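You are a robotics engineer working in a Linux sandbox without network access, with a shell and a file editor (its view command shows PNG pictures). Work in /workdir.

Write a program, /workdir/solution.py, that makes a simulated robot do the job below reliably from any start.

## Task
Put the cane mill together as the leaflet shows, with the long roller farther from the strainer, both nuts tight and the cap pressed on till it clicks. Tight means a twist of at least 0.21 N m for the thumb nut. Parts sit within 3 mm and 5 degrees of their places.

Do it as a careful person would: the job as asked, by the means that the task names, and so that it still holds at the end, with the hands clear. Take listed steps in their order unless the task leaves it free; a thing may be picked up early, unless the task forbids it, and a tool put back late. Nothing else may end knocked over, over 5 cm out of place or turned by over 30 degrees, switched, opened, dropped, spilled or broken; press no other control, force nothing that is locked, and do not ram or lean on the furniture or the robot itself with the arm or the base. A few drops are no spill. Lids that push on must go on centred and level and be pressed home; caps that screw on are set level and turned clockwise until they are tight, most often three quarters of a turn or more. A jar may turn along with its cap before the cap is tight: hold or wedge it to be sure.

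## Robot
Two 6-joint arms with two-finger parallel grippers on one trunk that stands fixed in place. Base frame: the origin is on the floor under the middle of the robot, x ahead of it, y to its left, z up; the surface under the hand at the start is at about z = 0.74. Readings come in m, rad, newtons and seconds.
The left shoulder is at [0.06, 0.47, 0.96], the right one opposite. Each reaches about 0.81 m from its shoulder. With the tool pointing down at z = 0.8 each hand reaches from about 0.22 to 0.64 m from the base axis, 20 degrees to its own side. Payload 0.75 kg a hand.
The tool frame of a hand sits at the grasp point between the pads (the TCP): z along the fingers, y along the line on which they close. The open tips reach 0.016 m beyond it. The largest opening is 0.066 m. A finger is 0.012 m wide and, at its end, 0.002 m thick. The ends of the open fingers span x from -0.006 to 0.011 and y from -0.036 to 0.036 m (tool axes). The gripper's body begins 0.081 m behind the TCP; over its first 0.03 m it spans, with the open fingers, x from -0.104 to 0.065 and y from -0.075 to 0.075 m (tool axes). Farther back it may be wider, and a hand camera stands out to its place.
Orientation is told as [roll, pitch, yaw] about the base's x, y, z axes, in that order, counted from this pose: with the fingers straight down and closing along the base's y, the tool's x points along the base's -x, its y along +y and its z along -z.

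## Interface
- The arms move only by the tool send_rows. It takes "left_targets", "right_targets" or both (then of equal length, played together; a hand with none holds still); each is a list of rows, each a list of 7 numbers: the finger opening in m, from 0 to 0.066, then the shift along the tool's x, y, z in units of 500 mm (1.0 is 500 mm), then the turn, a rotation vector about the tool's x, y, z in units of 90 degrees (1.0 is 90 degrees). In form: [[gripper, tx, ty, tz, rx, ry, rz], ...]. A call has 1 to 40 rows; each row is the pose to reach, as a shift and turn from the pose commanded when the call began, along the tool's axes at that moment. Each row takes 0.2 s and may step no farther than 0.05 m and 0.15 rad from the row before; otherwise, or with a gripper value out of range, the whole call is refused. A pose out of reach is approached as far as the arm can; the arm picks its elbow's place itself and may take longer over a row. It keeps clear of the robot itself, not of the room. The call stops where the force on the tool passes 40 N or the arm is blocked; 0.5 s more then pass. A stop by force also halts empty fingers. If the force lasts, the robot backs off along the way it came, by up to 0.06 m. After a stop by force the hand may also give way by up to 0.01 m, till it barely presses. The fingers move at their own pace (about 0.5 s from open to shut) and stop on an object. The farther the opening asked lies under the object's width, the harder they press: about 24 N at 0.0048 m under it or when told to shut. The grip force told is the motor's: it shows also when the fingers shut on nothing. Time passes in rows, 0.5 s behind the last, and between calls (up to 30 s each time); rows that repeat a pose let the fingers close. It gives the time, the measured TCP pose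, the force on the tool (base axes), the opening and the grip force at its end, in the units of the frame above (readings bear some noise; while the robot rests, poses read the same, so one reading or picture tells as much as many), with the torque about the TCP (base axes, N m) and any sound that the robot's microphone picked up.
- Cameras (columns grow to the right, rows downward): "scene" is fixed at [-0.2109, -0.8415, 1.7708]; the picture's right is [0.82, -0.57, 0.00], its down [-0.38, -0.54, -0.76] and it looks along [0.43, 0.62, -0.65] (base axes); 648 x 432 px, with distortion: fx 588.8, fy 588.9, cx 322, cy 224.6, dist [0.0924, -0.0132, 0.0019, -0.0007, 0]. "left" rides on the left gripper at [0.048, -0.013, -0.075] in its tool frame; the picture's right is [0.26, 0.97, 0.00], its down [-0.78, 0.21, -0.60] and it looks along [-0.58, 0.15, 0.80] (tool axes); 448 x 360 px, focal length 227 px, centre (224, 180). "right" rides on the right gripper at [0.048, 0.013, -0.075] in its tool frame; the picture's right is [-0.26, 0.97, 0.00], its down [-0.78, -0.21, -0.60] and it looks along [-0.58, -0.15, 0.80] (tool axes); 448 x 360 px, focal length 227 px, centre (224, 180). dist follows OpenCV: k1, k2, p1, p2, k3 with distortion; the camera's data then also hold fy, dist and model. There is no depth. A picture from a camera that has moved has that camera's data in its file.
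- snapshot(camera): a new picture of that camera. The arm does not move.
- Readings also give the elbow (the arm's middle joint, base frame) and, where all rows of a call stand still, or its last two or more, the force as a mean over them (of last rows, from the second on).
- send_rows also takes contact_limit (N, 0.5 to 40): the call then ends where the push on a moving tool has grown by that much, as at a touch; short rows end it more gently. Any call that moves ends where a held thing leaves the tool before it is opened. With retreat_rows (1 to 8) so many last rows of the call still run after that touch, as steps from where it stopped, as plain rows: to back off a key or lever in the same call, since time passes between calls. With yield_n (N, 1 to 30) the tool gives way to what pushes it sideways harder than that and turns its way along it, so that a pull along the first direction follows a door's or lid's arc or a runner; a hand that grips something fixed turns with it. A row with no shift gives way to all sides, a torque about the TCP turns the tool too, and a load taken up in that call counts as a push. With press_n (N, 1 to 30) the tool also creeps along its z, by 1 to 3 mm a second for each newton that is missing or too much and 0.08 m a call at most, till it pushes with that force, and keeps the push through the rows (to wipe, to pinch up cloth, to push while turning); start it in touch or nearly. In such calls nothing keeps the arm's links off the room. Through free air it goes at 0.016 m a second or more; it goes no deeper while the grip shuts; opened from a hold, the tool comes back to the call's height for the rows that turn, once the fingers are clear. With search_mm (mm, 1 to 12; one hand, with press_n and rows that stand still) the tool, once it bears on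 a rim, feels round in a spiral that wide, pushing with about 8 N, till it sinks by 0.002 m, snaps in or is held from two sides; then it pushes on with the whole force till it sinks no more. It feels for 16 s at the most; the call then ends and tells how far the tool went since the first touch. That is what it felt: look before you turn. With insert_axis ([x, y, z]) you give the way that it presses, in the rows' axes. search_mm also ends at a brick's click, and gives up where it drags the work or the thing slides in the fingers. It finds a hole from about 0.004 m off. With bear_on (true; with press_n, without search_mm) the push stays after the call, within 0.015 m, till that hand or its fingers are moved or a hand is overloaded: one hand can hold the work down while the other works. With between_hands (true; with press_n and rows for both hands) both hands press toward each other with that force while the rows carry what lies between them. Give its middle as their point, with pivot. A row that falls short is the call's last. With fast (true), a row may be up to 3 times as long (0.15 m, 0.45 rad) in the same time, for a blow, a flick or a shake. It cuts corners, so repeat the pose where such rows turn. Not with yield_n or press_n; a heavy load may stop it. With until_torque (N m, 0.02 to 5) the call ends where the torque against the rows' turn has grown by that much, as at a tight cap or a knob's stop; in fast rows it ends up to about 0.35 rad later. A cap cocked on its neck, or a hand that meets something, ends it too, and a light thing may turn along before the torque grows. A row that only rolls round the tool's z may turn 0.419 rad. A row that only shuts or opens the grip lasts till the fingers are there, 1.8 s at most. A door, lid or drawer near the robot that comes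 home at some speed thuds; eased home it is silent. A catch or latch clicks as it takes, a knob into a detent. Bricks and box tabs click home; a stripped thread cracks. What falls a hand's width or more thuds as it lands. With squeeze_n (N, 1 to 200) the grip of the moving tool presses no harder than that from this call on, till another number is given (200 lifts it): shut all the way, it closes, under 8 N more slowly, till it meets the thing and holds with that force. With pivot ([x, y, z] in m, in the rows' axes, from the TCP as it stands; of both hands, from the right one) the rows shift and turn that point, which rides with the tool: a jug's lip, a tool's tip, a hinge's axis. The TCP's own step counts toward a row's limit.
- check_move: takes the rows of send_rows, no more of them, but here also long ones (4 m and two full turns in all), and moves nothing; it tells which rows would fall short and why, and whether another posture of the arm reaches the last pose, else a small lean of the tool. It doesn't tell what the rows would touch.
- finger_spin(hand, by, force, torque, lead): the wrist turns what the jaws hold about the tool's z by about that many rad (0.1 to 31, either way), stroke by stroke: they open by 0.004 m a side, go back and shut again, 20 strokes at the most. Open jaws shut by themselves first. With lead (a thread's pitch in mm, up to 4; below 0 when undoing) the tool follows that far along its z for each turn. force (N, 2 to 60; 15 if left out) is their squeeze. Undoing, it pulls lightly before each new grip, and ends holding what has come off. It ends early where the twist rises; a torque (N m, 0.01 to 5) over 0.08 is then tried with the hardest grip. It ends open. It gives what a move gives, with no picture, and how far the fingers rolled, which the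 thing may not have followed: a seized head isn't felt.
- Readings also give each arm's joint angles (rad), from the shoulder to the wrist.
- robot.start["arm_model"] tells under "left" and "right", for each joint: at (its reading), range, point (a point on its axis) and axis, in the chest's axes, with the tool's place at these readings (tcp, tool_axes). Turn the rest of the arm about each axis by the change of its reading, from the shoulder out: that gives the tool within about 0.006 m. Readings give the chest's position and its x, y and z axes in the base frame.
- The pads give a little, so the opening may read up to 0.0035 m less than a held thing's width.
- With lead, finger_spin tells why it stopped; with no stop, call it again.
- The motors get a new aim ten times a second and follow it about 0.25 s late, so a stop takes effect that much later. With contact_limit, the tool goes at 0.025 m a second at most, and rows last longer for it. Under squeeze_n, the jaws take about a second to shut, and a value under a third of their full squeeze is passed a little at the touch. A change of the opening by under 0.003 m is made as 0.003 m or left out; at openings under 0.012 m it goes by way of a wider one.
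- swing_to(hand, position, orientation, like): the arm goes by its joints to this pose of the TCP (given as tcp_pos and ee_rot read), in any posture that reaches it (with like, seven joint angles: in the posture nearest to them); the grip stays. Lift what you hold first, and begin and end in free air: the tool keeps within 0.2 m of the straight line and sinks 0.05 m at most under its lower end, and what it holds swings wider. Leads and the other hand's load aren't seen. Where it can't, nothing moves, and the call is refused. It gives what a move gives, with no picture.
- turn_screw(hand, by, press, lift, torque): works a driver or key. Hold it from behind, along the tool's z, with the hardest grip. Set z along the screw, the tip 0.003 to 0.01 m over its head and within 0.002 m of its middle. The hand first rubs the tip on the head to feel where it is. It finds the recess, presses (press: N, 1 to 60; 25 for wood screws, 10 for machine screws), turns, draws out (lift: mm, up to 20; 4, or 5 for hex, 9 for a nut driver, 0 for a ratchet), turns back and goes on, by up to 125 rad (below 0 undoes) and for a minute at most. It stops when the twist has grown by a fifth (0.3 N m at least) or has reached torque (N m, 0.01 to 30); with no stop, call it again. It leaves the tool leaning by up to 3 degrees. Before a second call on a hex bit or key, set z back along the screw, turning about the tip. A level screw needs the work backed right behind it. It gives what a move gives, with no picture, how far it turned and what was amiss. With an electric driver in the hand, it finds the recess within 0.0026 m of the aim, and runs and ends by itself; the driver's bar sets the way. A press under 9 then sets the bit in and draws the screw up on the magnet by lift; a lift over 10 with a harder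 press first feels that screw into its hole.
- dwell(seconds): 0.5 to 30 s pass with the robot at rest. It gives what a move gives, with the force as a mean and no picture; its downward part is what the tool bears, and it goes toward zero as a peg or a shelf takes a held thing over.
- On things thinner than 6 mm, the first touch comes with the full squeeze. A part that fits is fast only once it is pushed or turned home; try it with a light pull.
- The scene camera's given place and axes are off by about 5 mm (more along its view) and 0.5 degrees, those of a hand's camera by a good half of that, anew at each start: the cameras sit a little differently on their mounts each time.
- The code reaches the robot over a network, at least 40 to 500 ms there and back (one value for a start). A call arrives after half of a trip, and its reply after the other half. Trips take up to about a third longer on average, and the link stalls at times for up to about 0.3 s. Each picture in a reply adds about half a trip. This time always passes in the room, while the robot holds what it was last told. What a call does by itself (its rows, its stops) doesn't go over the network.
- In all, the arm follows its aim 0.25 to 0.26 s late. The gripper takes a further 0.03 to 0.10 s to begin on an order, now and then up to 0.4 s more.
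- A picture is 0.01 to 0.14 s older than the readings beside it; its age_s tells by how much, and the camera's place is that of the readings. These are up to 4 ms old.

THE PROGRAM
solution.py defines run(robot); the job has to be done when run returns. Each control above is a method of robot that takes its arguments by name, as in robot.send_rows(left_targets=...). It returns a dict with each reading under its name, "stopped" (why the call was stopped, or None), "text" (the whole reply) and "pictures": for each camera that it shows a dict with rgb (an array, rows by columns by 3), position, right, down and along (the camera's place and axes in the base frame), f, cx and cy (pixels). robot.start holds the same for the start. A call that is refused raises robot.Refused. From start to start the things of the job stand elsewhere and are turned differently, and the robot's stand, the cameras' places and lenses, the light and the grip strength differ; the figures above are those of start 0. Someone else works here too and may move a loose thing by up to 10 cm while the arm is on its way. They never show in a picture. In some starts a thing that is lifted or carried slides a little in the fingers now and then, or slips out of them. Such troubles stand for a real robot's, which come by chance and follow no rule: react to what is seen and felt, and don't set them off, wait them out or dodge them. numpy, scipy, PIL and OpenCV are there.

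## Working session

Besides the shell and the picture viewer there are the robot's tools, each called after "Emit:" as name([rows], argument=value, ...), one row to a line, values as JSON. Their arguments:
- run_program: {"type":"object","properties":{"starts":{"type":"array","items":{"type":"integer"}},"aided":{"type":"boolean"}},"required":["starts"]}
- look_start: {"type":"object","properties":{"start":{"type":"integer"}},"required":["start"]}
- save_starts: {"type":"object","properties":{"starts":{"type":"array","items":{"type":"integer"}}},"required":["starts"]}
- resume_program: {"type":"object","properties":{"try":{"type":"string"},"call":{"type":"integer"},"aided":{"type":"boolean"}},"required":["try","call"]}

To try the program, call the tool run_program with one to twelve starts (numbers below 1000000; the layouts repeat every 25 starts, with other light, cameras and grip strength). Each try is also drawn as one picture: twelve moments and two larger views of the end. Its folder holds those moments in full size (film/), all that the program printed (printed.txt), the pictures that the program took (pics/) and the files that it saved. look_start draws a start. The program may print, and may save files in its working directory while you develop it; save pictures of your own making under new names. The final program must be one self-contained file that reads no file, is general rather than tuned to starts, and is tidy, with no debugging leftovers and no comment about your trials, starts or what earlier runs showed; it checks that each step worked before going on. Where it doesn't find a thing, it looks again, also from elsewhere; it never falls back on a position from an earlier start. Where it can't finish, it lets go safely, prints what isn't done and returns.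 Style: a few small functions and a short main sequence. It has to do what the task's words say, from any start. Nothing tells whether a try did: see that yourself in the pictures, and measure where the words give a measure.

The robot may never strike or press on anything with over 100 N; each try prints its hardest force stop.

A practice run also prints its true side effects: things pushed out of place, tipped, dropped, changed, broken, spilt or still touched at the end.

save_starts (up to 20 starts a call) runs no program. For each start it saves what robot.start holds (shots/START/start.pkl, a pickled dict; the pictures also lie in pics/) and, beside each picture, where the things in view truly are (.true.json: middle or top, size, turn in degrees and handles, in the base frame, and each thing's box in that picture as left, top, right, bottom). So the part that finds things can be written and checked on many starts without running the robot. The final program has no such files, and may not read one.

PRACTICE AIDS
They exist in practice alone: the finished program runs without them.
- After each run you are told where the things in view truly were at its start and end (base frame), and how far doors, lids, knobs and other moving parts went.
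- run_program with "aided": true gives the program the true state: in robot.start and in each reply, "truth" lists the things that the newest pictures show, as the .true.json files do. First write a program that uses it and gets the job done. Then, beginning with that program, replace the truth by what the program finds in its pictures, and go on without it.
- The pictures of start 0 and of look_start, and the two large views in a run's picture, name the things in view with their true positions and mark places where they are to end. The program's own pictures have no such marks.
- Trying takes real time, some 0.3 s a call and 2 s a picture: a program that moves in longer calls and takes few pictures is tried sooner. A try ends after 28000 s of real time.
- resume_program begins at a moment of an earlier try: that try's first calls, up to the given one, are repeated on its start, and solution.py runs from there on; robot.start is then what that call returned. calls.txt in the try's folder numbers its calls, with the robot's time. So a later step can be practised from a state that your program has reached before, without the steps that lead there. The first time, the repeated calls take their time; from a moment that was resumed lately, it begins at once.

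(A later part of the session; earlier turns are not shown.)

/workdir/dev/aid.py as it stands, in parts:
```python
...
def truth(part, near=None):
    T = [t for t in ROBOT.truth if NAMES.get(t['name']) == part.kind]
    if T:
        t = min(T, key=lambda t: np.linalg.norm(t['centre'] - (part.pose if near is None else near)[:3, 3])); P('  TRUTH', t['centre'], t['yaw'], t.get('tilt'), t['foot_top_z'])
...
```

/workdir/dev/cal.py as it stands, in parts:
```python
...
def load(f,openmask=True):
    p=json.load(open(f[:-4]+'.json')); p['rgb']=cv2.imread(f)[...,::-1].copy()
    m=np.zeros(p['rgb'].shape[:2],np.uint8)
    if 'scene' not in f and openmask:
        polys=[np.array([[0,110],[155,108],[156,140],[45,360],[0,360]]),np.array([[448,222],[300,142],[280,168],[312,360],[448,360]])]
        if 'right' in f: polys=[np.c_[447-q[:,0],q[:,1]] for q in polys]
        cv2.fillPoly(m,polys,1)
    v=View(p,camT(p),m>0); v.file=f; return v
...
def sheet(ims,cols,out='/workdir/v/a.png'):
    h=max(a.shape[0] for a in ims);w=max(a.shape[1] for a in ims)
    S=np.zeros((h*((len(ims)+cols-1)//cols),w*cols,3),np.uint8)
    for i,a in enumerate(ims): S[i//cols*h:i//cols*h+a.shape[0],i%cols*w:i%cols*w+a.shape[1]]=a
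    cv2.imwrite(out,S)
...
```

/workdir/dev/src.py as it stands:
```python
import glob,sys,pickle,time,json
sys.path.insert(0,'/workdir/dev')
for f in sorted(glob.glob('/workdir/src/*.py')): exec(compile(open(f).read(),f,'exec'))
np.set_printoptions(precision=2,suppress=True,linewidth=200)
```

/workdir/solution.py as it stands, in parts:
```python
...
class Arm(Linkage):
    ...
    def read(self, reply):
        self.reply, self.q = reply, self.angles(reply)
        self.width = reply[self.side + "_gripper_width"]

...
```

Emit:
run_program(starts=[0,1,2,3,4,5,11,12,18,19,21,24], aided=true)

```text
start 0: the program ran to its end; ended at 116 s after 68 calls; force stops 0; side effects: none; picture: runs/037_start0/film.png
truly, at the start (base frame, m): bronze bush middle [0.279, 0.368, 0.75], turned 166.0 degrees; bronze bush middle [0.26, 0.181, 0.75], turned 149.0 degrees; bronze bush middle [0.309, 0.099, 0.75], turned -133.0 degrees; bronze bush middle [0.314, -0.17, 0.75], turned 37.0 degrees; juice strainer middle [0.602, 0.102, 0.76], turned 83.0 degrees; feed guide middle [0.264, -0.047, 0.78], turned -53.0 degrees; long roller middle [0.364, 0.448, 0.818], turned 58.0 degrees; mill gear middle [0.473, -0.22, 0.751], turned 153.0 degrees; short roller middle [0.476, 0.466, 0.804], turned -76.0 degrees; mill gear middle [0.312, -0.312, 0.751], turned -151.0 degrees; mill bridge middle [0.447, 0.295, 0.745], turned -90.0 degrees; mill crank middle [0.483, -0.418, 0.769], turned -38.0 degrees; thumb nut middle [0.35, 0.249, 0.748], turned -100.0 degrees; thumb nut middle [0.598, -0.006, 0.748], turned -81.0 degrees; shaft cap middle [0.482, -0.304, 0.748], turned 124.0 degrees; cane mill base middle [0.452, 0.0, 0.82], turned -90.0 degrees
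truly, at the end (base frame, m): bronze bush middle [0.279, 0.368, 0.75], turned 166.0 degrees; bronze bush middle [0.26, 0.181, 0.75], turned 149.0 degrees; bronze bush middle [0.309, 0.099, 0.75], turned -133.0 degrees; bronze bush middle [0.314, -0.17, 0.75], turned 37.0 degrees; juice strainer middle [0.602, 0.102, 0.76], turned 83.0 degrees; feed guide middle [0.264, -0.047, 0.78], turned -53.0 degrees; long roller middle [0.364, 0.448, 0.818], turned 58.0 degrees; mill gear middle [0.473, -0.22, 0.751], turned 153.0 degrees; short roller middle [0.476, 0.466, 0.804], turned -76.0 degrees; mill gear middle [0.312, -0.312, 0.751], turned -151.0 degrees; mill bridge middle [0.447, 0.295, 0.745], turned -90.0 degrees; mill crank middle [0.483, -0.418, 0.769], turned -38.0 degrees; thumb nut middle [0.35, 0.249, 0.748], turned -100.0 degrees; thumb nut middle [0.598, -0.006, 0.748], turned -81.0 degrees; shaft cap middle [0.482, -0.304, 0.748], turned 124.0 degrees; roller holder middle [0.53, 0.275, 0.752], turned -90.0 degrees
calls 68 real s 93 cpu 1

start 1: the program ran to its end; ended at 97 s after 68 calls; force stops 0; side effects: none; picture: runs/037_start1/film.png
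truly, at the start (base frame, m): bronze bush middle [0.405, -0.154, 0.75], turned -21.0 degrees; bronze bush middle [0.348, 0.16, 0.75], turned -15.0 degrees; bronze bush middle [0.349, -0.108, 0.75], turned -161.0 degrees; bronze bush middle [0.349, -0.165, 0.75], turned -8.0 degrees; juice strainer middle [0.337, -0.023, 0.76], turned -158.0 degrees; feed guide middle [0.355, 0.055, 0.78], turned 176.0 degrees; long roller middle [0.412, 0.306, 0.818], turned -33.0 degrees; mill gear middle [0.662, -0.142, 0.751], turned 153.0 degrees; short roller middle [0.634, 0.138, 0.804], turned -169.0 degrees; mill gear middle [0.659, -0.27, 0.751], turned 125.0 degrees; mill bridge middle [0.421, 0.437, 0.745], turned 162.0 degrees; mill crank middle [0.331, -0.307, 0.769], turned -68.0 degrees; thumb nut middle [0.408, 0.224, 0.748], turned 14.0 degrees; thumb nut middle [0.581, -0.351, 0.748], turned -102.0 degrees; shaft cap middle [0.525, -0.296, 0.748], turned 61.0 degrees; cane mill base middle [0.502, 0.0, 0.82], turned -90.0 degrees
truly, at the end (base frame, m): bronze bush middle [0.405, -0.154, 0.75], turned -21.0 degrees; bronze bush middle [0.348, 0.16, 0.75], turned -15.0 degrees; bronze bush middle [0.349, -0.108, 0.75], turned -161.0 degrees; bronze bush middle [0.349, -0.165, 0.75], turned -8.0 degrees; feed guide middle [0.355, 0.055, 0.78], turned 176.0 degrees; long roller middle [0.412, 0.306, 0.818], turned -33.0 degrees; mill gear middle [0.662, -0.142, 0.751], turned 153.0 degrees; short roller middle [0.634, 0.138, 0.804], turned -169.0 degrees; mill gear middle [0.659, -0.27, 0.751], turned 125.0 degrees; mill bridge middle [0.421, 0.437, 0.745], turned 162.0 degrees; mill crank middle [0.331, -0.307, 0.769], turned -68.0 degrees; thumb nut middle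 [0.581, -0.351, 0.748], turned -102.0 degrees; shaft cap middle [0.525, -0.296, 0.748], turned 61.0 degrees; roller holder middle [0.58, 0.275, 0.752], turned -90.0 degrees
calls 68 real s 79 cpu 1

start 2: the program ran to its end; ended at 113 s after 68 calls; force stops 0; side effects: none; picture: runs/037_start2/film.png
truly, at the start (base frame, m): bronze bush middle [0.348, -0.088, 0.75], turned -27.0 degrees; bronze bush middle [0.443, 0.436, 0.75], turned -141.0 degrees; bronze bush middle [0.342, -0.367, 0.75], turned -78.0 degrees; bronze bush middle [0.289, -0.174, 0.75], turned 141.0 degrees; juice strainer middle [0.464, -0.304, 0.76], turned 133.0 degrees; feed guide middle [0.379, 0.049, 0.78], turned -107.0 degrees; long roller middle [0.48, 0.278, 0.818], turned -22.0 degrees; mill gear middle [0.665, -0.224, 0.751], turned -86.0 degrees; short roller middle [0.637, -0.048, 0.804], turned 104.0 degrees; mill gear middle [0.582, -0.244, 0.751], turned -179.0 degrees; mill bridge middle [0.434, 0.277, 0.745], turned 94.0 degrees; mill crank middle [0.533, -0.46, 0.769], turned -22.0 degrees; thumb nut middle [0.354, 0.155, 0.748], turned 42.0 degrees; thumb nut middle [0.35, -0.248, 0.748], turned 105.0 degrees; shaft cap middle [0.532, -0.175, 0.748], turned 171.0 degrees; cane mill base middle [0.502, 0.0, 0.82], turned -90.0 degrees
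truly, at the end (base frame, m): bronze bush middle [0.348, -0.088, 0.75], turned -27.0 degrees; bronze bush middle [0.443, 0.436, 0.75], turned -141.0 degrees; bronze bush middle [0.342, -0.367, 0.75], turned -78.0 degrees; bronze bush middle [0.289, -0.174, 0.75], turned 141.0 degrees; juice strainer middle [0.464, -0.304, 0.76], turned 133.0 degrees; feed guide middle [0.379, 0.049, 0.78], turned -107.0 degrees; long roller middle [0.48, 0.278, 0.818], turned -22.0 degrees; mill gear middle [0.665, -0.224, 0.751], turned -86.0 degrees; short roller middle [0.637, -0.048, 0.804], turned 104.0 degrees; mill gear middle [0.582, -0.244, 0.751], turned -179.0 degrees; mill bridge middle [0.434, 0.277, 0.745], turned 94.0 degrees; mill crank middle [0.533, -0.46, 0.769], turned -22.0 degrees; thumb nut middle [0.35, -0.248, 0.748], turned 105.0 degrees; shaft cap middle [0.532, -0.175, 0.748], turned 171.0 degrees; roller holder middle [0.58, 0.275, 0.752], turned -90.0 degrees
calls 68 real s 90 cpu 1

start 3: the program ran to its end; ended at 101 s after 68 calls; force stops 0; side effects: none; picture: runs/037_start3/film.png
truly, at the start (base frame, m): bronze bush middle [0.309, -0.106, 0.75], turned -4.0 degrees; bronze bush middle [0.313, 0.203, 0.75], turned 179.0 degrees; bronze bush middle [0.454, -0.206, 0.75], turned 18.0 degrees; bronze bush middle [0.366, -0.332, 0.75], turned 105.0 degrees; juice strainer middle [0.632, -0.038, 0.76], turned -81.0 degrees; feed guide middle [0.334, 0.021, 0.78], turned 117.0 degrees; long roller middle [0.688, 0.222, 0.818], turned -78.0 degrees; mill gear middle [0.636, -0.383, 0.751], turned 107.0 degrees; short roller middle [0.405, 0.386, 0.804], turned 83.0 degrees; mill gear middle [0.331, -0.202, 0.751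], turned 69.0 degrees; mill bridge middle [0.393, 0.193, 0.745], turned -95.0 degrees; mill crank middle [0.53, -0.297, 0.769], turned 90.0 degrees; thumb nut middle [0.3, 0.346, 0.748], turned -176.0 degrees; thumb nut middle [0.314, -0.297, 0.748], turned -171.0 degrees; shaft cap middle [0.584, -0.481, 0.748], turned -50.0 degrees; cane mill base middle [0.502, -0.05, 0.82], turned -90.0 degrees
truly, at the end (base frame, m): bronze bush middle [0.309, -0.106, 0.75], turned -4.0 degrees; bronze bush middle [0.454, -0.206, 0.75], turned 18.0 degrees; bronze bush middle [0.366, -0.332, 0.75], turned 105.0 degrees; juice strainer middle [0.632, -0.038, 0.76], turned -81.0 degrees; feed guide middle [0.334, 0.021, 0.78], turned 117.0 degrees; long roller middle [0.688, 0.222, 0.818], turned -78.0 degrees; mill gear middle [0.636, -0.383, 0.751], turned 107.0 degrees; short roller middle [0.405, 0.386, 0.804], turned 83.0 degrees; mill gear middle [0.331, -0.202, 0.751], turned 69.0 degrees; mill bridge middle [0.393, 0.193, 0.745], turned -95.0 degrees; mill crank middle [0.53, -0.297, 0.769], turned 90.0 degrees; thumb nut middle [0.314, -0.297, 0.748], turned -171.0 degrees; shaft cap middle [0.584, -0.481, 0.748], turned -50.0 degrees
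calls 68 real s 84 cpu 1

start 4: the program ran to its end; ended at 115 s after 68 calls; force stops 0; side effects: none; picture: runs/037_start4/film.png
truly, at the start (base frame, m): bronze bush middle [0.317, 0.341, 0.75], turned 76.0 degrees; bronze bush middle [0.253, 0.279, 0.75], turned -90.0 degrees; bronze bush middle [0.562, -0.16, 0.75], turned -128.0 degrees; bronze bush middle [0.42, -0.213, 0.75], turned -6.0 degrees; juice strainer middle [0.307, -0.262, 0.76], turned 177.0 degrees; feed guide middle [0.304, 0.128, 0.78], turned -166.0 degrees; long roller middle [0.324, 0.274, 0.818], turned 180.0 degrees; mill gear middle [0.628, -0.01, 0.751], turned 165.0 degrees; short roller middle [0.362, 0.43, 0.804], turned -6.0 degrees; mill gear middle [0.523, -0.439, 0.751], turned -78.0 degrees; mill bridge middle [0.394, 0.258, 0.745], turned -93.0 degrees; mill crank middle [0.499, -0.284, 0.769], turned 84.0 degrees; thumb nut middle [0.263, 0.023, 0.748], turned 54.0 degrees; thumb nut middle [0.655, -0.246, 0.748], turned 3.0 degrees; shaft cap middle [0.4, -0.264, 0.748], turned 20.0 degrees; cane mill base middle [0.452, 0.0, 0.82], turned -90.0 degrees
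truly, at the end (base frame, m): bronze bush middle [0.317, 0.341, 0.75], turned 76.0 degrees; bronze bush middle [0.253, 0.279, 0.75], turned -90.0 degrees; bronze bush middle [0.562, -0.16, 0.75], turned -128.0 degrees; bronze bush middle [0.42, -0.213, 0.75], turned -6.0 degrees; juice strainer middle [0.307, -0.262, 0.76], turned 177.0 degrees; long roller middle [0.324, 0.274, 0.818], turned 180.0 degrees; mill gear middle [0.628, -0.01, 0.751], turned 165.0 degrees; short roller middle [0.362, 0.43, 0.804], turned -6.0 degrees; mill gear middle [0.523, -0.439, 0.751], turned -78.0 degrees; mill bridge middle [0.394, 0.258, 0.745], turned -93.0 degrees; mill crank middle [0.499, -0.284, 0.769], turned 84.0 degrees; thumb nut middle [0.655, -0.246, 0.748], turned 3.0 degrees; shaft cap middle [0.4, -0.264, 0.748], turned 20.0 degrees; roller holder middle [0.53, 0.275, 0.752], turned -90.0 degrees
calls 68 real s 91 cpu 1

start 5: the program ran to its end; ended at 105 s after 68 calls; force stops 0; side effects: none; picture: runs/037_start5/film.png
truly, at the start (base frame, m): bronze bush middle [0.34, 0.107, 0.75], turned 4.0 degrees; bronze bush middle [0.216, 0.072, 0.75], turned -9.0 degrees; bronze bush middle [0.538, -0.034, 0.75], turned -114.0 degrees; bronze bush middle [0.316, -0.298, 0.75], turned -29.0 degrees; juice strainer middle [0.287, -0.382, 0.76], turned -39.0 degrees; feed guide middle [0.266, -0.033, 0.78], turned 71.0 degrees; long roller middle [0.287, 0.209, 0.818], turned 89.0 degrees; mill gear middle [0.503, -0.477, 0.751], turned -84.0 degrees; short roller middle [0.493, 0.216, 0.764], turned -108.0 degrees; mill gear middle [0.557, -0.213, 0.751], turned -97.0 degrees; mill bridge middle [0.403, 0.202, 0.745], turned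 -92.0 degrees; mill crank middle [0.498, -0.367, 0.769], turned 21.0 degrees; thumb nut middle [0.332, 0.334, 0.748], turned -75.0 degrees; thumb nut middle [0.305, -0.453, 0.748], turned 142.0 degrees; shaft cap middle [0.236, -0.206, 0.748], turned 159.0 degrees; cane mill base middle [0.402, -0.1, 0.82], turned -90.0 degrees
truly, at the end (base frame, m): bronze bush middle [0.34, 0.107, 0.75], turned 4.0 degrees; bronze bush middle [0.216, 0.072, 0.75], turned -9.0 degrees; bronze bush middle [0.538, -0.034, 0.75], turned -114.0 degrees; bronze bush middle [0.316, -0.298, 0.75], turned -29.0 degrees; juice strainer middle [0.287, -0.382, 0.76], turned -39.0 degrees; feed guide middle [0.266, -0.033, 0.78], turned 71.0 degrees; long roller middle [0.287, 0.209, 0.818], turned 89.0 degrees; mill gear middle [0.503, -0.477, 0.751], turned -84.0 degrees; short roller middle [0.493, 0.216, 0.764], turned -108.0 degrees; mill gear middle [0.557, -0.213, 0.751], turned -97.0 degrees; mill bridge middle [0.403, 0.202, 0.745], turned -92.0 degrees; mill crank middle [0.498, -0.367, 0.769], turned 21.0 degrees; thumb nut middle [0.332, 0.334, 0.748], turned -75.0 degrees; thumb nut middle [0.305, -0.453, 0.748], turned 142.0 degrees; shaft cap middle [0.236, -0.206, 0.748], turned 159.0 degrees
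calls 68 real s 87 cpu 1

start 11: the program ran to its end; ended at 114 s after 68 calls; force stops 0; side effects: none; picture: runs/037_start11/film.png
truly, at the start (base frame, m): bronze bush middle [0.315, 0.272, 0.75], turned 30.0 degrees; bronze bush middle [0.387, 0.196, 0.75], turned -56.0 degrees; bronze bush middle [0.342, 0.113, 0.75], turned -145.0 degrees; bronze bush middle [0.364, -0.328, 0.75], turned 94.0 degrees; juice strainer middle [0.497, 0.104, 0.76], turned 175.0 degrees; feed guide middle [0.34, -0.121, 0.78], turned 106.0 degrees; long roller middle [0.546, 0.042, 0.787], turned 166.0 degrees; mill gear middle [0.647, -0.217, 0.751], turned 63.0 degrees; short roller middle [0.664, -0.038, 0.804], turned -11.0 degrees; mill gear middle [0.492, -0.346, 0.751], turned -4.0 degrees; mill bridge middle [0.492, 0.311, 0.745], turned -85.0 degrees; mill crank middle [0.444, -0.433, 0.769], turned -175.0 degrees; thumb nut middle [0.415, 0.31, 0.748], turned 85.0 degrees; thumb nut middle [0.342, -0.449, 0.748], turned 98.0 degrees; shaft cap middle [0.299, -0.354, 0.748], turned 110.0 degrees; cane mill base middle [0.502, -0.1, 0.82], turned -90.0 degrees
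truly, at the end (base frame, m): bronze bush middle [0.315, 0.272, 0.75], turned 30.0 degrees; bronze bush middle [0.387, 0.196, 0.75], turned -56.0 degrees; bronze bush middle [0.342, 0.113, 0.75], turned -145.0 degrees; bronze bush middle [0.364, -0.328, 0.75], turned 94.0 degrees; juice strainer middle [0.497, 0.104, 0.76], turned 175.0 degrees; feed guide middle [0.34, -0.121, 0.78], turned 106.0 degrees; long roller middle [0.546, 0.042, 0.787], turned 166.0 degrees; mill gear middle [0.647, -0.217, 0.751], turned 63.0 degrees; short roller middle [0.664, -0.038, 0.804], turned -11.0 degrees; mill gear middle [0.492, -0.346, 0.751], turned -4.0 degrees; mill bridge middle [0.492, 0.311, 0.745], turned -85.0 degrees; mill crank middle [0.444, -0.433, 0.769], turned -175.0 degrees; thumb nut middle [0.415, 0.31, 0.748], turned 85.0 degrees; thumb nut middle [0.342, -0.449, 0.748], turned 98.0 degrees; shaft cap middle [0.299, -0.354, 0.748], turned 110.0 degrees
calls 68 real s 88 cpu 1

start 12: the program ran to its end; ended at 97 s after 68 calls; force stops 0; side effects: none; picture: runs/037_start12/film.png
truly, at the start (base frame, m): bronze bush middle [0.282, 0.433, 0.75], turned -29.0 degrees; bronze bush middle [0.278, 0.107, 0.75], turned -126.0 degrees; bronze bush middle [0.289, 0.301, 0.75], turned 165.0 degrees; bronze bush middle [0.283, -0.185, 0.75], turned -18.0 degrees; juice strainer middle [0.247, 0.006, 0.76], turned -114.0 degrees; feed guide middle [0.636, 0.052, 0.78], turned -47.0 degrees; long roller middle [0.672, 0.144, 0.818], turned 131.0 degrees; mill gear middle [0.38, -0.173, 0.751], turned -106.0 degrees; short roller middle [0.356, 0.21, 0.775], turned 92.0 degrees; mill gear middle [0.271, -0.308, 0.751], turned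 -30.0 degrees; mill bridge middle [0.365, 0.275, 0.745], turned -90.0 degrees; mill crank middle [0.526, -0.091, 0.769], turned 88.0 degrees; thumb nut middle [0.284, 0.363, 0.748], turned -42.0 degrees; thumb nut middle [0.394, -0.291, 0.748], turned -3.0 degrees; shaft cap middle [0.235, -0.077, 0.748], turned 155.0 degrees; roller holder middle [0.488, 0.279, 0.752], turned -92.0 degrees
truly, at the end (base frame, m): bronze bush middle [0.282, 0.433, 0.75], turned -29.0 degrees; bronze bush middle [0.278, 0.107, 0.75], turned -126.0 degrees; bronze bush middle [0.283, -0.185, 0.75], turned -18.0 degrees; juice strainer middle [0.247, 0.006, 0.76], turned -114.0 degrees; feed guide middle [0.636, 0.052, 0.78], turned -47.0 degrees; long roller middle [0.672, 0.144, 0.818], turned 131.0 degrees; mill gear middle [0.38, -0.173, 0.751], turned -106.0 degrees; short roller middle [0.356, 0.21, 0.775], turned 92.0 degrees; mill gear middle [0.271, -0.308, 0.751], turned -30.0 degrees; mill bridge middle [0.365, 0.275, 0.745], turned -90.0 degrees; mill crank middle [0.526, -0.091, 0.769], turned 88.0 degrees; thumb nut middle [0.284, 0.363, 0.748], turned -42.0 degrees; thumb nut middle [0.394, -0.291, 0.748], turned -3.0 degrees; shaft cap middle [0.235, -0.077, 0.748], turned 155.0 degrees; roller holder middle [0.488, 0.279, 0.752], turned -92.0 degrees
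calls 68 real s 80 cpu 1

start 18: the program ran to its end; ended at 97 s after 68 calls; force stops 0; side effects: none; picture: runs/037_start18/film.png
truly, at the start (base frame, m): bronze bush middle [0.335, 0.042, 0.75], turned -138.0 degrees; bronze bush middle [0.29, 0.152, 0.75], turned 3.0 degrees; bronze bush middle [0.333, -0.249, 0.75], turned -143.0 degrees; bronze bush middle [0.266, -0.143, 0.75], turned 54.0 degrees; juice strainer middle [0.614, -0.025, 0.76], turned -110.0 degrees; feed guide middle [0.586, -0.179, 0.78], turned 55.0 degrees; long roller middle [0.535, 0.393, 0.764], turned 6.0 degrees; mill gear middle [0.547, -0.334, 0.751], turned 91.0 degrees; short roller middle [0.593, 0.035, 0.764], turned -172.0 degrees; mill gear middle [0.422, -0.314, 0.751], turned -162.0 degrees; mill bridge middle [0.398, 0.277, 0.745], turned -78.0 degrees; mill crank middle [0.35, -0.473, 0.769], turned 122.0 degrees; thumb nut middle [0.271, -0.021, 0.748], turned 49.0 degrees; thumb nut middle [0.329, -0.124, 0.748], turned -108.0 degrees; shaft cap middle [0.46, -0.518, 0.748], turned 55.0 degrees; cane mill base middle [0.452, -0.1, 0.82], turned -90.0 degrees
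truly, at the end (base frame, m): bronze bush middle [0.333, -0.249, 0.75], turned -143.0 degrees; bronze bush middle [0.266, -0.143, 0.75], turned 54.0 degrees; juice strainer middle [0.614, -0.025, 0.76], turned -110.0 degrees; feed guide middle [0.586, -0.179, 0.78], turned 55.0 degrees; long roller middle [0.535, 0.393, 0.764], turned 6.0 degrees; mill gear middle [0.547, -0.334, 0.751], turned 91.0 degrees; short roller middle [0.593, 0.035, 0.764], turned -172.0 degrees; mill gear middle [0.422, -0.314, 0.751], turned -162.0 degrees; mill bridge middle [0.398, 0.277, 0.745], turned -78.0 degrees; mill crank middle [0.35, -0.473, 0.769], turned 122.0 degrees; thumb nut middle [0.329, -0.124, 0.748], turned -108.0 degrees; shaft cap middle [0.46, -0.518, 0.748], turned 55.0 degrees
calls 68 real s 80 cpu 1

start 19: the program ran to its end; ended at 97 s after 68 calls; force stops 0; side effects: none; picture: runs/037_start19/film.png
truly, at the start (base frame, m): bronze bush middle [0.359, 0.262, 0.75], turned 82.0 degrees; bronze bush middle [0.396, 0.337, 0.75], turned 129.0 degrees; bronze bush middle [0.533, -0.463, 0.75], turned -27.0 degrees; bronze bush middle [0.36, -0.289, 0.75], turned 138.0 degrees; juice strainer middle [0.394, -0.033, 0.76], turned -154.0 degrees; feed guide middle [0.417, 0.2, 0.78], turned 95.0 degrees; long roller middle [0.493, 0.247, 0.818], turned -138.0 degrees; mill gear middle [0.682, -0.334, 0.751], turned 50.0 degrees; short roller middle [0.682, 0.091, 0.804], turned -53.0 degrees; mill gear middle [0.449, -0.297, 0.751], turned -138.0 degrees; mill bridge middle [0.53, 0.25, 0.745], turned -93.0 degrees; mill crank middle [0.581, -0.184, 0.769], turned -24.0 degrees; thumb nut middle [0.51, 0.4, 0.748], turned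 -107.0 degrees; thumb nut middle [0.481, -0.196, 0.748], turned 4.0 degrees; shaft cap middle [0.393, -0.158, 0.748], turned 172.0 degrees; cane mill base middle [0.552, 0.0, 0.82], turned -90.0 degrees
truly, at the end (base frame, m): bronze bush middle [0.533, -0.463, 0.75], turned -27.0 degrees; bronze bush middle [0.36, -0.289, 0.75], turned 138.0 degrees; juice strainer middle [0.394, -0.033, 0.76], turned -154.0 degrees; long roller middle [0.493, 0.247, 0.818], turned -138.0 degrees; mill gear middle [0.682, -0.334, 0.751], turned 50.0 degrees; short roller middle [0.682, 0.091, 0.804], turned -53.0 degrees; mill gear middle [0.449, -0.297, 0.751], turned -138.0 degrees; mill bridge middle [0.53, 0.25, 0.745], turned -93.0 degrees; mill crank middle [0.581, -0.184, 0.769], turned -24.0 degrees; thumb nut middle [0.481, -0.196, 0.748], turned 4.0 degrees; shaft cap middle [0.393, -0.158, 0.748], turned 172.0 degrees
calls 68 real s 79 cpu 1

start 21: the program ran to its end; ended at 109 s after 68 calls; force stops 0; side effects: none; picture: runs/037_start21/film.png
truly, at the start (base frame, m): bronze bush middle [0.482, 0.169, 0.75], turned 113.0 degrees; bronze bush middle [0.319, 0.222, 0.75], turned 69.0 degrees; bronze bush middle [0.33, -0.452, 0.75], turned -26.0 degrees; bronze bush middle [0.322, -0.119, 0.75], turned 73.0 degrees; juice strainer middle [0.364, -0.013, 0.76], turned 124.0 degrees; feed guide middle [0.367, 0.143, 0.78], turned 66.0 degrees; long roller middle [0.511, 0.283, 0.764], turned -109.0 degrees; mill gear middle [0.444, -0.348, 0.751], turned 6.0 degrees; short roller middle [0.399, 0.251, 0.804], turned 104.0 degrees; mill gear middle [0.345, -0.35, 0.751], turned -53.0 degrees; mill bridge middle [0.57, 0.403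, 0.745], turned -130.0 degrees; mill crank middle [0.592, -0.246, 0.769], turned -171.0 degrees; thumb nut middle [0.391, 0.351, 0.748], turned 163.0 degrees; thumb nut middle [0.517, -0.339, 0.748], turned 169.0 degrees; shaft cap middle [0.453, -0.242, 0.748], turned 62.0 degrees; cane mill base middle [0.502, -0.05, 0.82], turned -90.0 degrees
truly, at the end (base frame, m): bronze bush middle [0.482, 0.169, 0.75], turned 113.0 degrees; bronze bush middle [0.319, 0.222, 0.75], turned 69.0 degrees; bronze bush middle [0.33, -0.452, 0.75], turned -26.0 degrees; bronze bush middle [0.322, -0.119, 0.75], turned 73.0 degrees; juice strainer middle [0.364, -0.013, 0.76], turned 124.0 degrees; feed guide middle [0.367, 0.143, 0.78], turned 66.0 degrees; long roller middle [0.511, 0.283, 0.764], turned -109.0 degrees; mill gear middle [0.444, -0.348, 0.751], turned 6.0 degrees; short roller middle [0.399, 0.251, 0.804], turned 104.0 degrees; mill gear middle [0.345, -0.35, 0.751], turned -53.0 degrees; mill bridge middle [0.57, 0.403, 0.745], turned -130.0 degrees; mill crank middle [0.592, -0.246, 0.769], turned -171.0 degrees; thumb nut middle [0.391, 0.351, 0.748], turned 163.0 degrees; thumb nut middle [0.517, -0.339, 0.748], turned 169.0 degrees; shaft cap middle [0.453, -0.242, 0.748], turned 62.0 degrees
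calls 68 real s 88 cpu 1

start 24: the program ran to its end; ended at 104 s after 68 calls; force stops 0; side effects: none; picture: runs/037_start24/film.png
truly, at the start (base frame, m): bronze bush middle [0.469, 0.152, 0.75], turned 174.0 degrees; bronze bush middle [0.439, 0.244, 0.75], turned 104.0 degrees; bronze bush middle [0.467, -0.397, 0.75], turned -139.0 degrees; bronze bush middle [0.338, -0.34, 0.75], turned 21.0 degrees; juice strainer middle [0.647, -0.1, 0.76], turned 149.0 degrees; feed guide middle [0.45, 0.366, 0.78], turned -89.0 degrees; long roller middle [0.546, 0.103, 0.783], turned -77.0 degrees; mill gear middle [0.578, -0.363, 0.751], turned 10.0 degrees; short roller middle [0.317, 0.271, 0.804], turned 56.0 degrees; mill gear middle [0.342, -0.438, 0.751], turned -159.0 degrees; mill bridge middle [0.682, 0.119, 0.745], turned -108.0 degrees; mill crank middle [0.486, -0.274, 0.769], turned 115.0 degrees; thumb nut middle [0.367, -0.01, 0.748], turned 110.0 degrees; thumb nut middle [0.342, -0.128, 0.748], turned -35.0 degrees; shaft cap middle [0.673, -0.386, 0.748], turned -159.0 degrees; cane mill base middle [0.502, -0.05, 0.82], turned -90.0 degrees
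truly, at the end (base frame, m): bronze bush middle [0.469, 0.152, 0.75], turned 174.0 degrees; bronze bush middle [0.467, -0.397, 0.75], turned -139.0 degrees; bronze bush middle [0.338, -0.34, 0.75], turned 21.0 degrees; juice strainer middle [0.647, -0.1, 0.76], turned 149.0 degrees; feed guide middle [0.45, 0.366, 0.78], turned -89.0 degrees; long roller middle [0.546, 0.103, 0.783], turned -77.0 degrees; mill gear middle [0.578, -0.363, 0.751], turned 10.0 degrees; short roller middle [0.317, 0.271, 0.804], turned 56.0 degrees; mill gear middle [0.342, -0.438, 0.751], turned -159.0 degrees; mill bridge middle [0.682, 0.119, 0.745], turned -108.0 degrees; mill crank middle [0.486, -0.274, 0.769], turned 115.0 degrees; thumb nut middle [0.367, -0.01, 0.748], turned 110.0 degrees; thumb nut middle [0.342, -0.128, 0.748], turned -35.0 degrees; shaft cap middle [0.673, -0.386, 0.748], turned -159.0 degrees; roller holder middle [0.544, 0.277, 0.752], turned -87.0 degrees
calls 68 real s 85 cpu 1
```

```bash
cd /workdir && head -60 /tmp/top.log | cut -c1-100; ls runs/037_start0
```

```text
21:34:53
Mem:            3984         346        3550          13         309        3637
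  PID USER      PR  NI    VIRT    RES    SHR S  %CPU  %MEM     TIME+ COMMAND
    1 root      10 -10   66708  14224   9960 S   5.0   0.3   1:33.58 process_a+
 7347 root      20   0       0      0      0 I   5.0   0.0   0:00.29 kworker/1+
    2 root      20   0       0      0      0 S   0.0   0.0   0:00.00 kthreadd
    3 root      20   0       0      0      0 S   0.0   0.0   0:00.00 pool_work+
    4 root       0 -20       0      0      0 I   0.0   0.0   0:00.00 kworker/R+
21:35:03
Mem:            3984         342        3554          13         310        3642
  PID USER      PR  NI    VIRT    RES    SHR S  %CPU  %MEM     TIME+ COMMAND
    1 root      10 -10   65884  13524   9960 S   0.0   0.3   1:33.59 process_a+
    2 root      20   0       0      0      0 S   0.0   0.0   0:00.00 kthreadd
    3 root      20   0       0      0      0 S   0.0   0.0   0:00.00 pool_work+
    4 root       0 -20       0      0      0 I   0.0   0.0   0:00.00 kworker/R+
    5 root       0 -20       0      0      0 I   0.0   0.0   0:00.00 kworker/R+
21:35:14
Mem:            3984         413        3472          13         320        3570
  PID USER      PR  NI    VIRT    RES    SHR S  %CPU  %MEM     TIME+ COMMAND
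 8045 agent     20   0  288948  67020  35484 R  82.7   1.6   0:00.19 python3.13
 8042 agent     20   0  118968  41008  17596 R  43.8   1.0   0:00.11 python3.13
 8056 agent     20   0  101556  27380  14668 R  29.2   0.7   0:00.06 python3.13
 8053 agent     20   0   19264  15456   8764 S  14.6   0.4   0:00.03 python3.13
    1 root      10 -10   70616  17420   9960 S   4.9   0.4   1:33.66 process_a+
21:35:24
Mem:            3984         564        3311          13         331        3420
  PID USER      PR  NI    VIRT    RES    SHR S  %CPU  %MEM     TIME+ COMMAND
    1 root      10 -10   71160  17588   9960 S   0.0   0.4   1:33.72 process_a+
    2 root      20   0       0      0      0 S   0.0   0.0   0:00.00 kthreadd
    3 root      20   0       0      0      0 S   0.0   0.0   0:00.00 pool_work+
    4 root       0 -20       0      0      0 I   0.0   0.0   0:00.00 kworker/R+
    5 root       0 -20       0      0      0 I   0.0   0.0   0:00.00 kworker/R+
21:35:34
Mem:            3984         810        3056          13         339        3173
  PID USER      PR  NI    VIRT    RES    SHR S  %CPU  %MEM     TIME+ COMMAND
 8042 agent     20   0  478220  96976  50628 S   5.0   2.4   0:00.79 python3.13
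    1 root      10 -10   76280  21528   9960 S   0.0   0.5   1:33.85 process_a+
    2 root      20   0       0      0      0 S   0.0   0.0   0:00.00 kthreadd
    3 root      20   0       0      0      0 S   0.0   0.0   0:00.00 pool_work+
    4 root       0 -20       0      0      0 I   0.0   0.0   0:00.00 kworker/R+
21:35:44
Mem:            3984         795        3064          13         347        3189
  PID USER      PR  NI    VIRT    RES    SHR S  %CPU  %MEM     TIME+ COMMAND
 8045 agent     20   0  480580  99580  50616 S   5.0   2.4   0:00.88 python3.13
    1 root      10 -10   76588  21884   9960 S   0.0   0.5   1:33.95 process_a+
    2 root      20   0       0      0      0 S   0.0   0.0   0:00.00 kthreadd
    3 root      20   0       0      0      0 S   0.0   0.0   0:00.00 pool_work+
    4 root       0 -20       0      0      0 I   0.0   0.0   0:00.00 kworker/R+
21:35:55
Mem:            3984        1025        2822          13         359        2959
  PID USER      PR  NI    VIRT    RES    SHR S  %CPU  %MEM     TIME+ COMMAND
 8056 agent     20   0  482988 101348  50860 S   9.9   2.5   0:00.90 python3.13
 8053 agent     20   0   18792  15188   8768 S   5.0   0.4   0:00.18 python3.13
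    1 root      10 -10   81628  25776   9960 S   0.0   0.6   1:34.11 process_a+
    2 root      20   0       0      0      0 S   0.0   0.0   0:00.00 kthreadd
    3 root      20   0       0      0      0 S   0.0   0.0   0:00.00 pool_work+
21:36:05
Mem:            3984        1021        2814          13         371        2963
  PID USER      PR  NI    VIRT    RES    SHR S  %CPU  %MEM     TIME+ COMMAND
 8133 agent     20   0  477684  96272  50488 S   9.9   2.4   0:00.70 python3.13
calls.txt
film
film.png
log.pkl
pics
printed.txt
solution.py
survey.pkl
views.pkl
```

```bash
cd /workdir && grep -A1 '^2[12]:' /tmp/top.log | grep -v '^--' | paste - - | awk '{print $1,$4}' | tr '\n' ';'; echo; for d in runs/037_*; do echo $d $(stat -c %y $d/solution.py | cut -c12-19) $(stat -c %y $d/pics | cut -c12-19) $(stat -c %y $d/survey.pkl | cut -c12-19); done
cat > dev/sv.py <<'E'
exec(open('/workdir/dev/src.py').read()); exec(open('/workdir/dev/world.py').read()); exec(open('/workdir/dev/cal.py').read().split('np.set_printoptions(precision=2,suppress=True,linewidth=200)')[1])
def load_survey(s):
    d=pickle.load(open(glob.glob(f'/workdir/runs/*_start{s}/survey.pkl')[-1],'rb'))
    for o in d['views']: o['picture']['rgb']=cv2.imdecode(o['picture']['rgb'],1)
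    return d
E
python - <<'E'
exec(open('/workdir/dev/sv.py').read())
d=load_survey(11)
sheet([cv2.resize(o['picture']['rgb'][::-1,::-1,::-1],None,fx=.85,fy=.85,interpolation=cv2.INTER_AREA) for o in d['views'][:25]],5)
E
```

```text
21:34:53 346;21:35:03 342;21:35:14 413;21:35:24 564;21:35:34 810;21:35:44 795;21:35:55 1025;21:36:05 1021;21:36:15 1047;21:36:25 1073;21:36:35 1102;21:36:46 967;21:36:56 794;21:37:06 655;21:37:16 450;21:37:26 373;21:37:37 375;21:37:47 375;21:37:57 375;21:38:07 375;21:38:18 375;21:38:28 375;21:38:38 375;21:38:48 365;21:38:58 359;21:39:09 353;21:39:19 356;21:39:29 358;21:39:39 359;21:39:50 356;21:40:00 358;21:40:10 356;21:40:20 357;21:40:31 357;21:40:41 357;21:40:51 357;21:41:01 357;21:41:11 357;21:41:22 354;21:41:32 351;21:41:42 304;21:41:52 295;21:42:03 296;21:42:13 300;21:42:23 301;21:42:33 300;21:42:43 301;21:42:54 301;21:43:04 301;21:43:14 301;21:43:24 301;21:43:35 301;21:43:45 301;21:43:55 302;21:44:05 291;21:44:15 296;21:44:26 296;21:44:36 296;21:44:46 296;21:44:56 296;
runs/037_start0 21:35:13 21:36:44 21:36:47
runs/037_start1 21:35:30 21:36:48 21:36:50
runs/037_start11 21:35:49 21:37:16 21:37:18
runs/037_start12 21:35:49 21:37:07 21:37:10
runs/037_start18 21:35:49 21:37:08 21:37:10
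runs/037_start19 21:35:51 21:37:08 21:37:10
runs/037_start2 21:35:13 21:36:42 21:36:44
runs/037_start21 21:35:31 21:36:57 21:37:00
runs/037_start24 21:35:12 21:36:35 21:36:38
runs/037_start3 21:35:30 21:36:53 21:36:55
runs/037_start4 21:35:13 21:36:43 21:36:45
runs/037_start5 21:35:30 21:36:55 21:36:57
```

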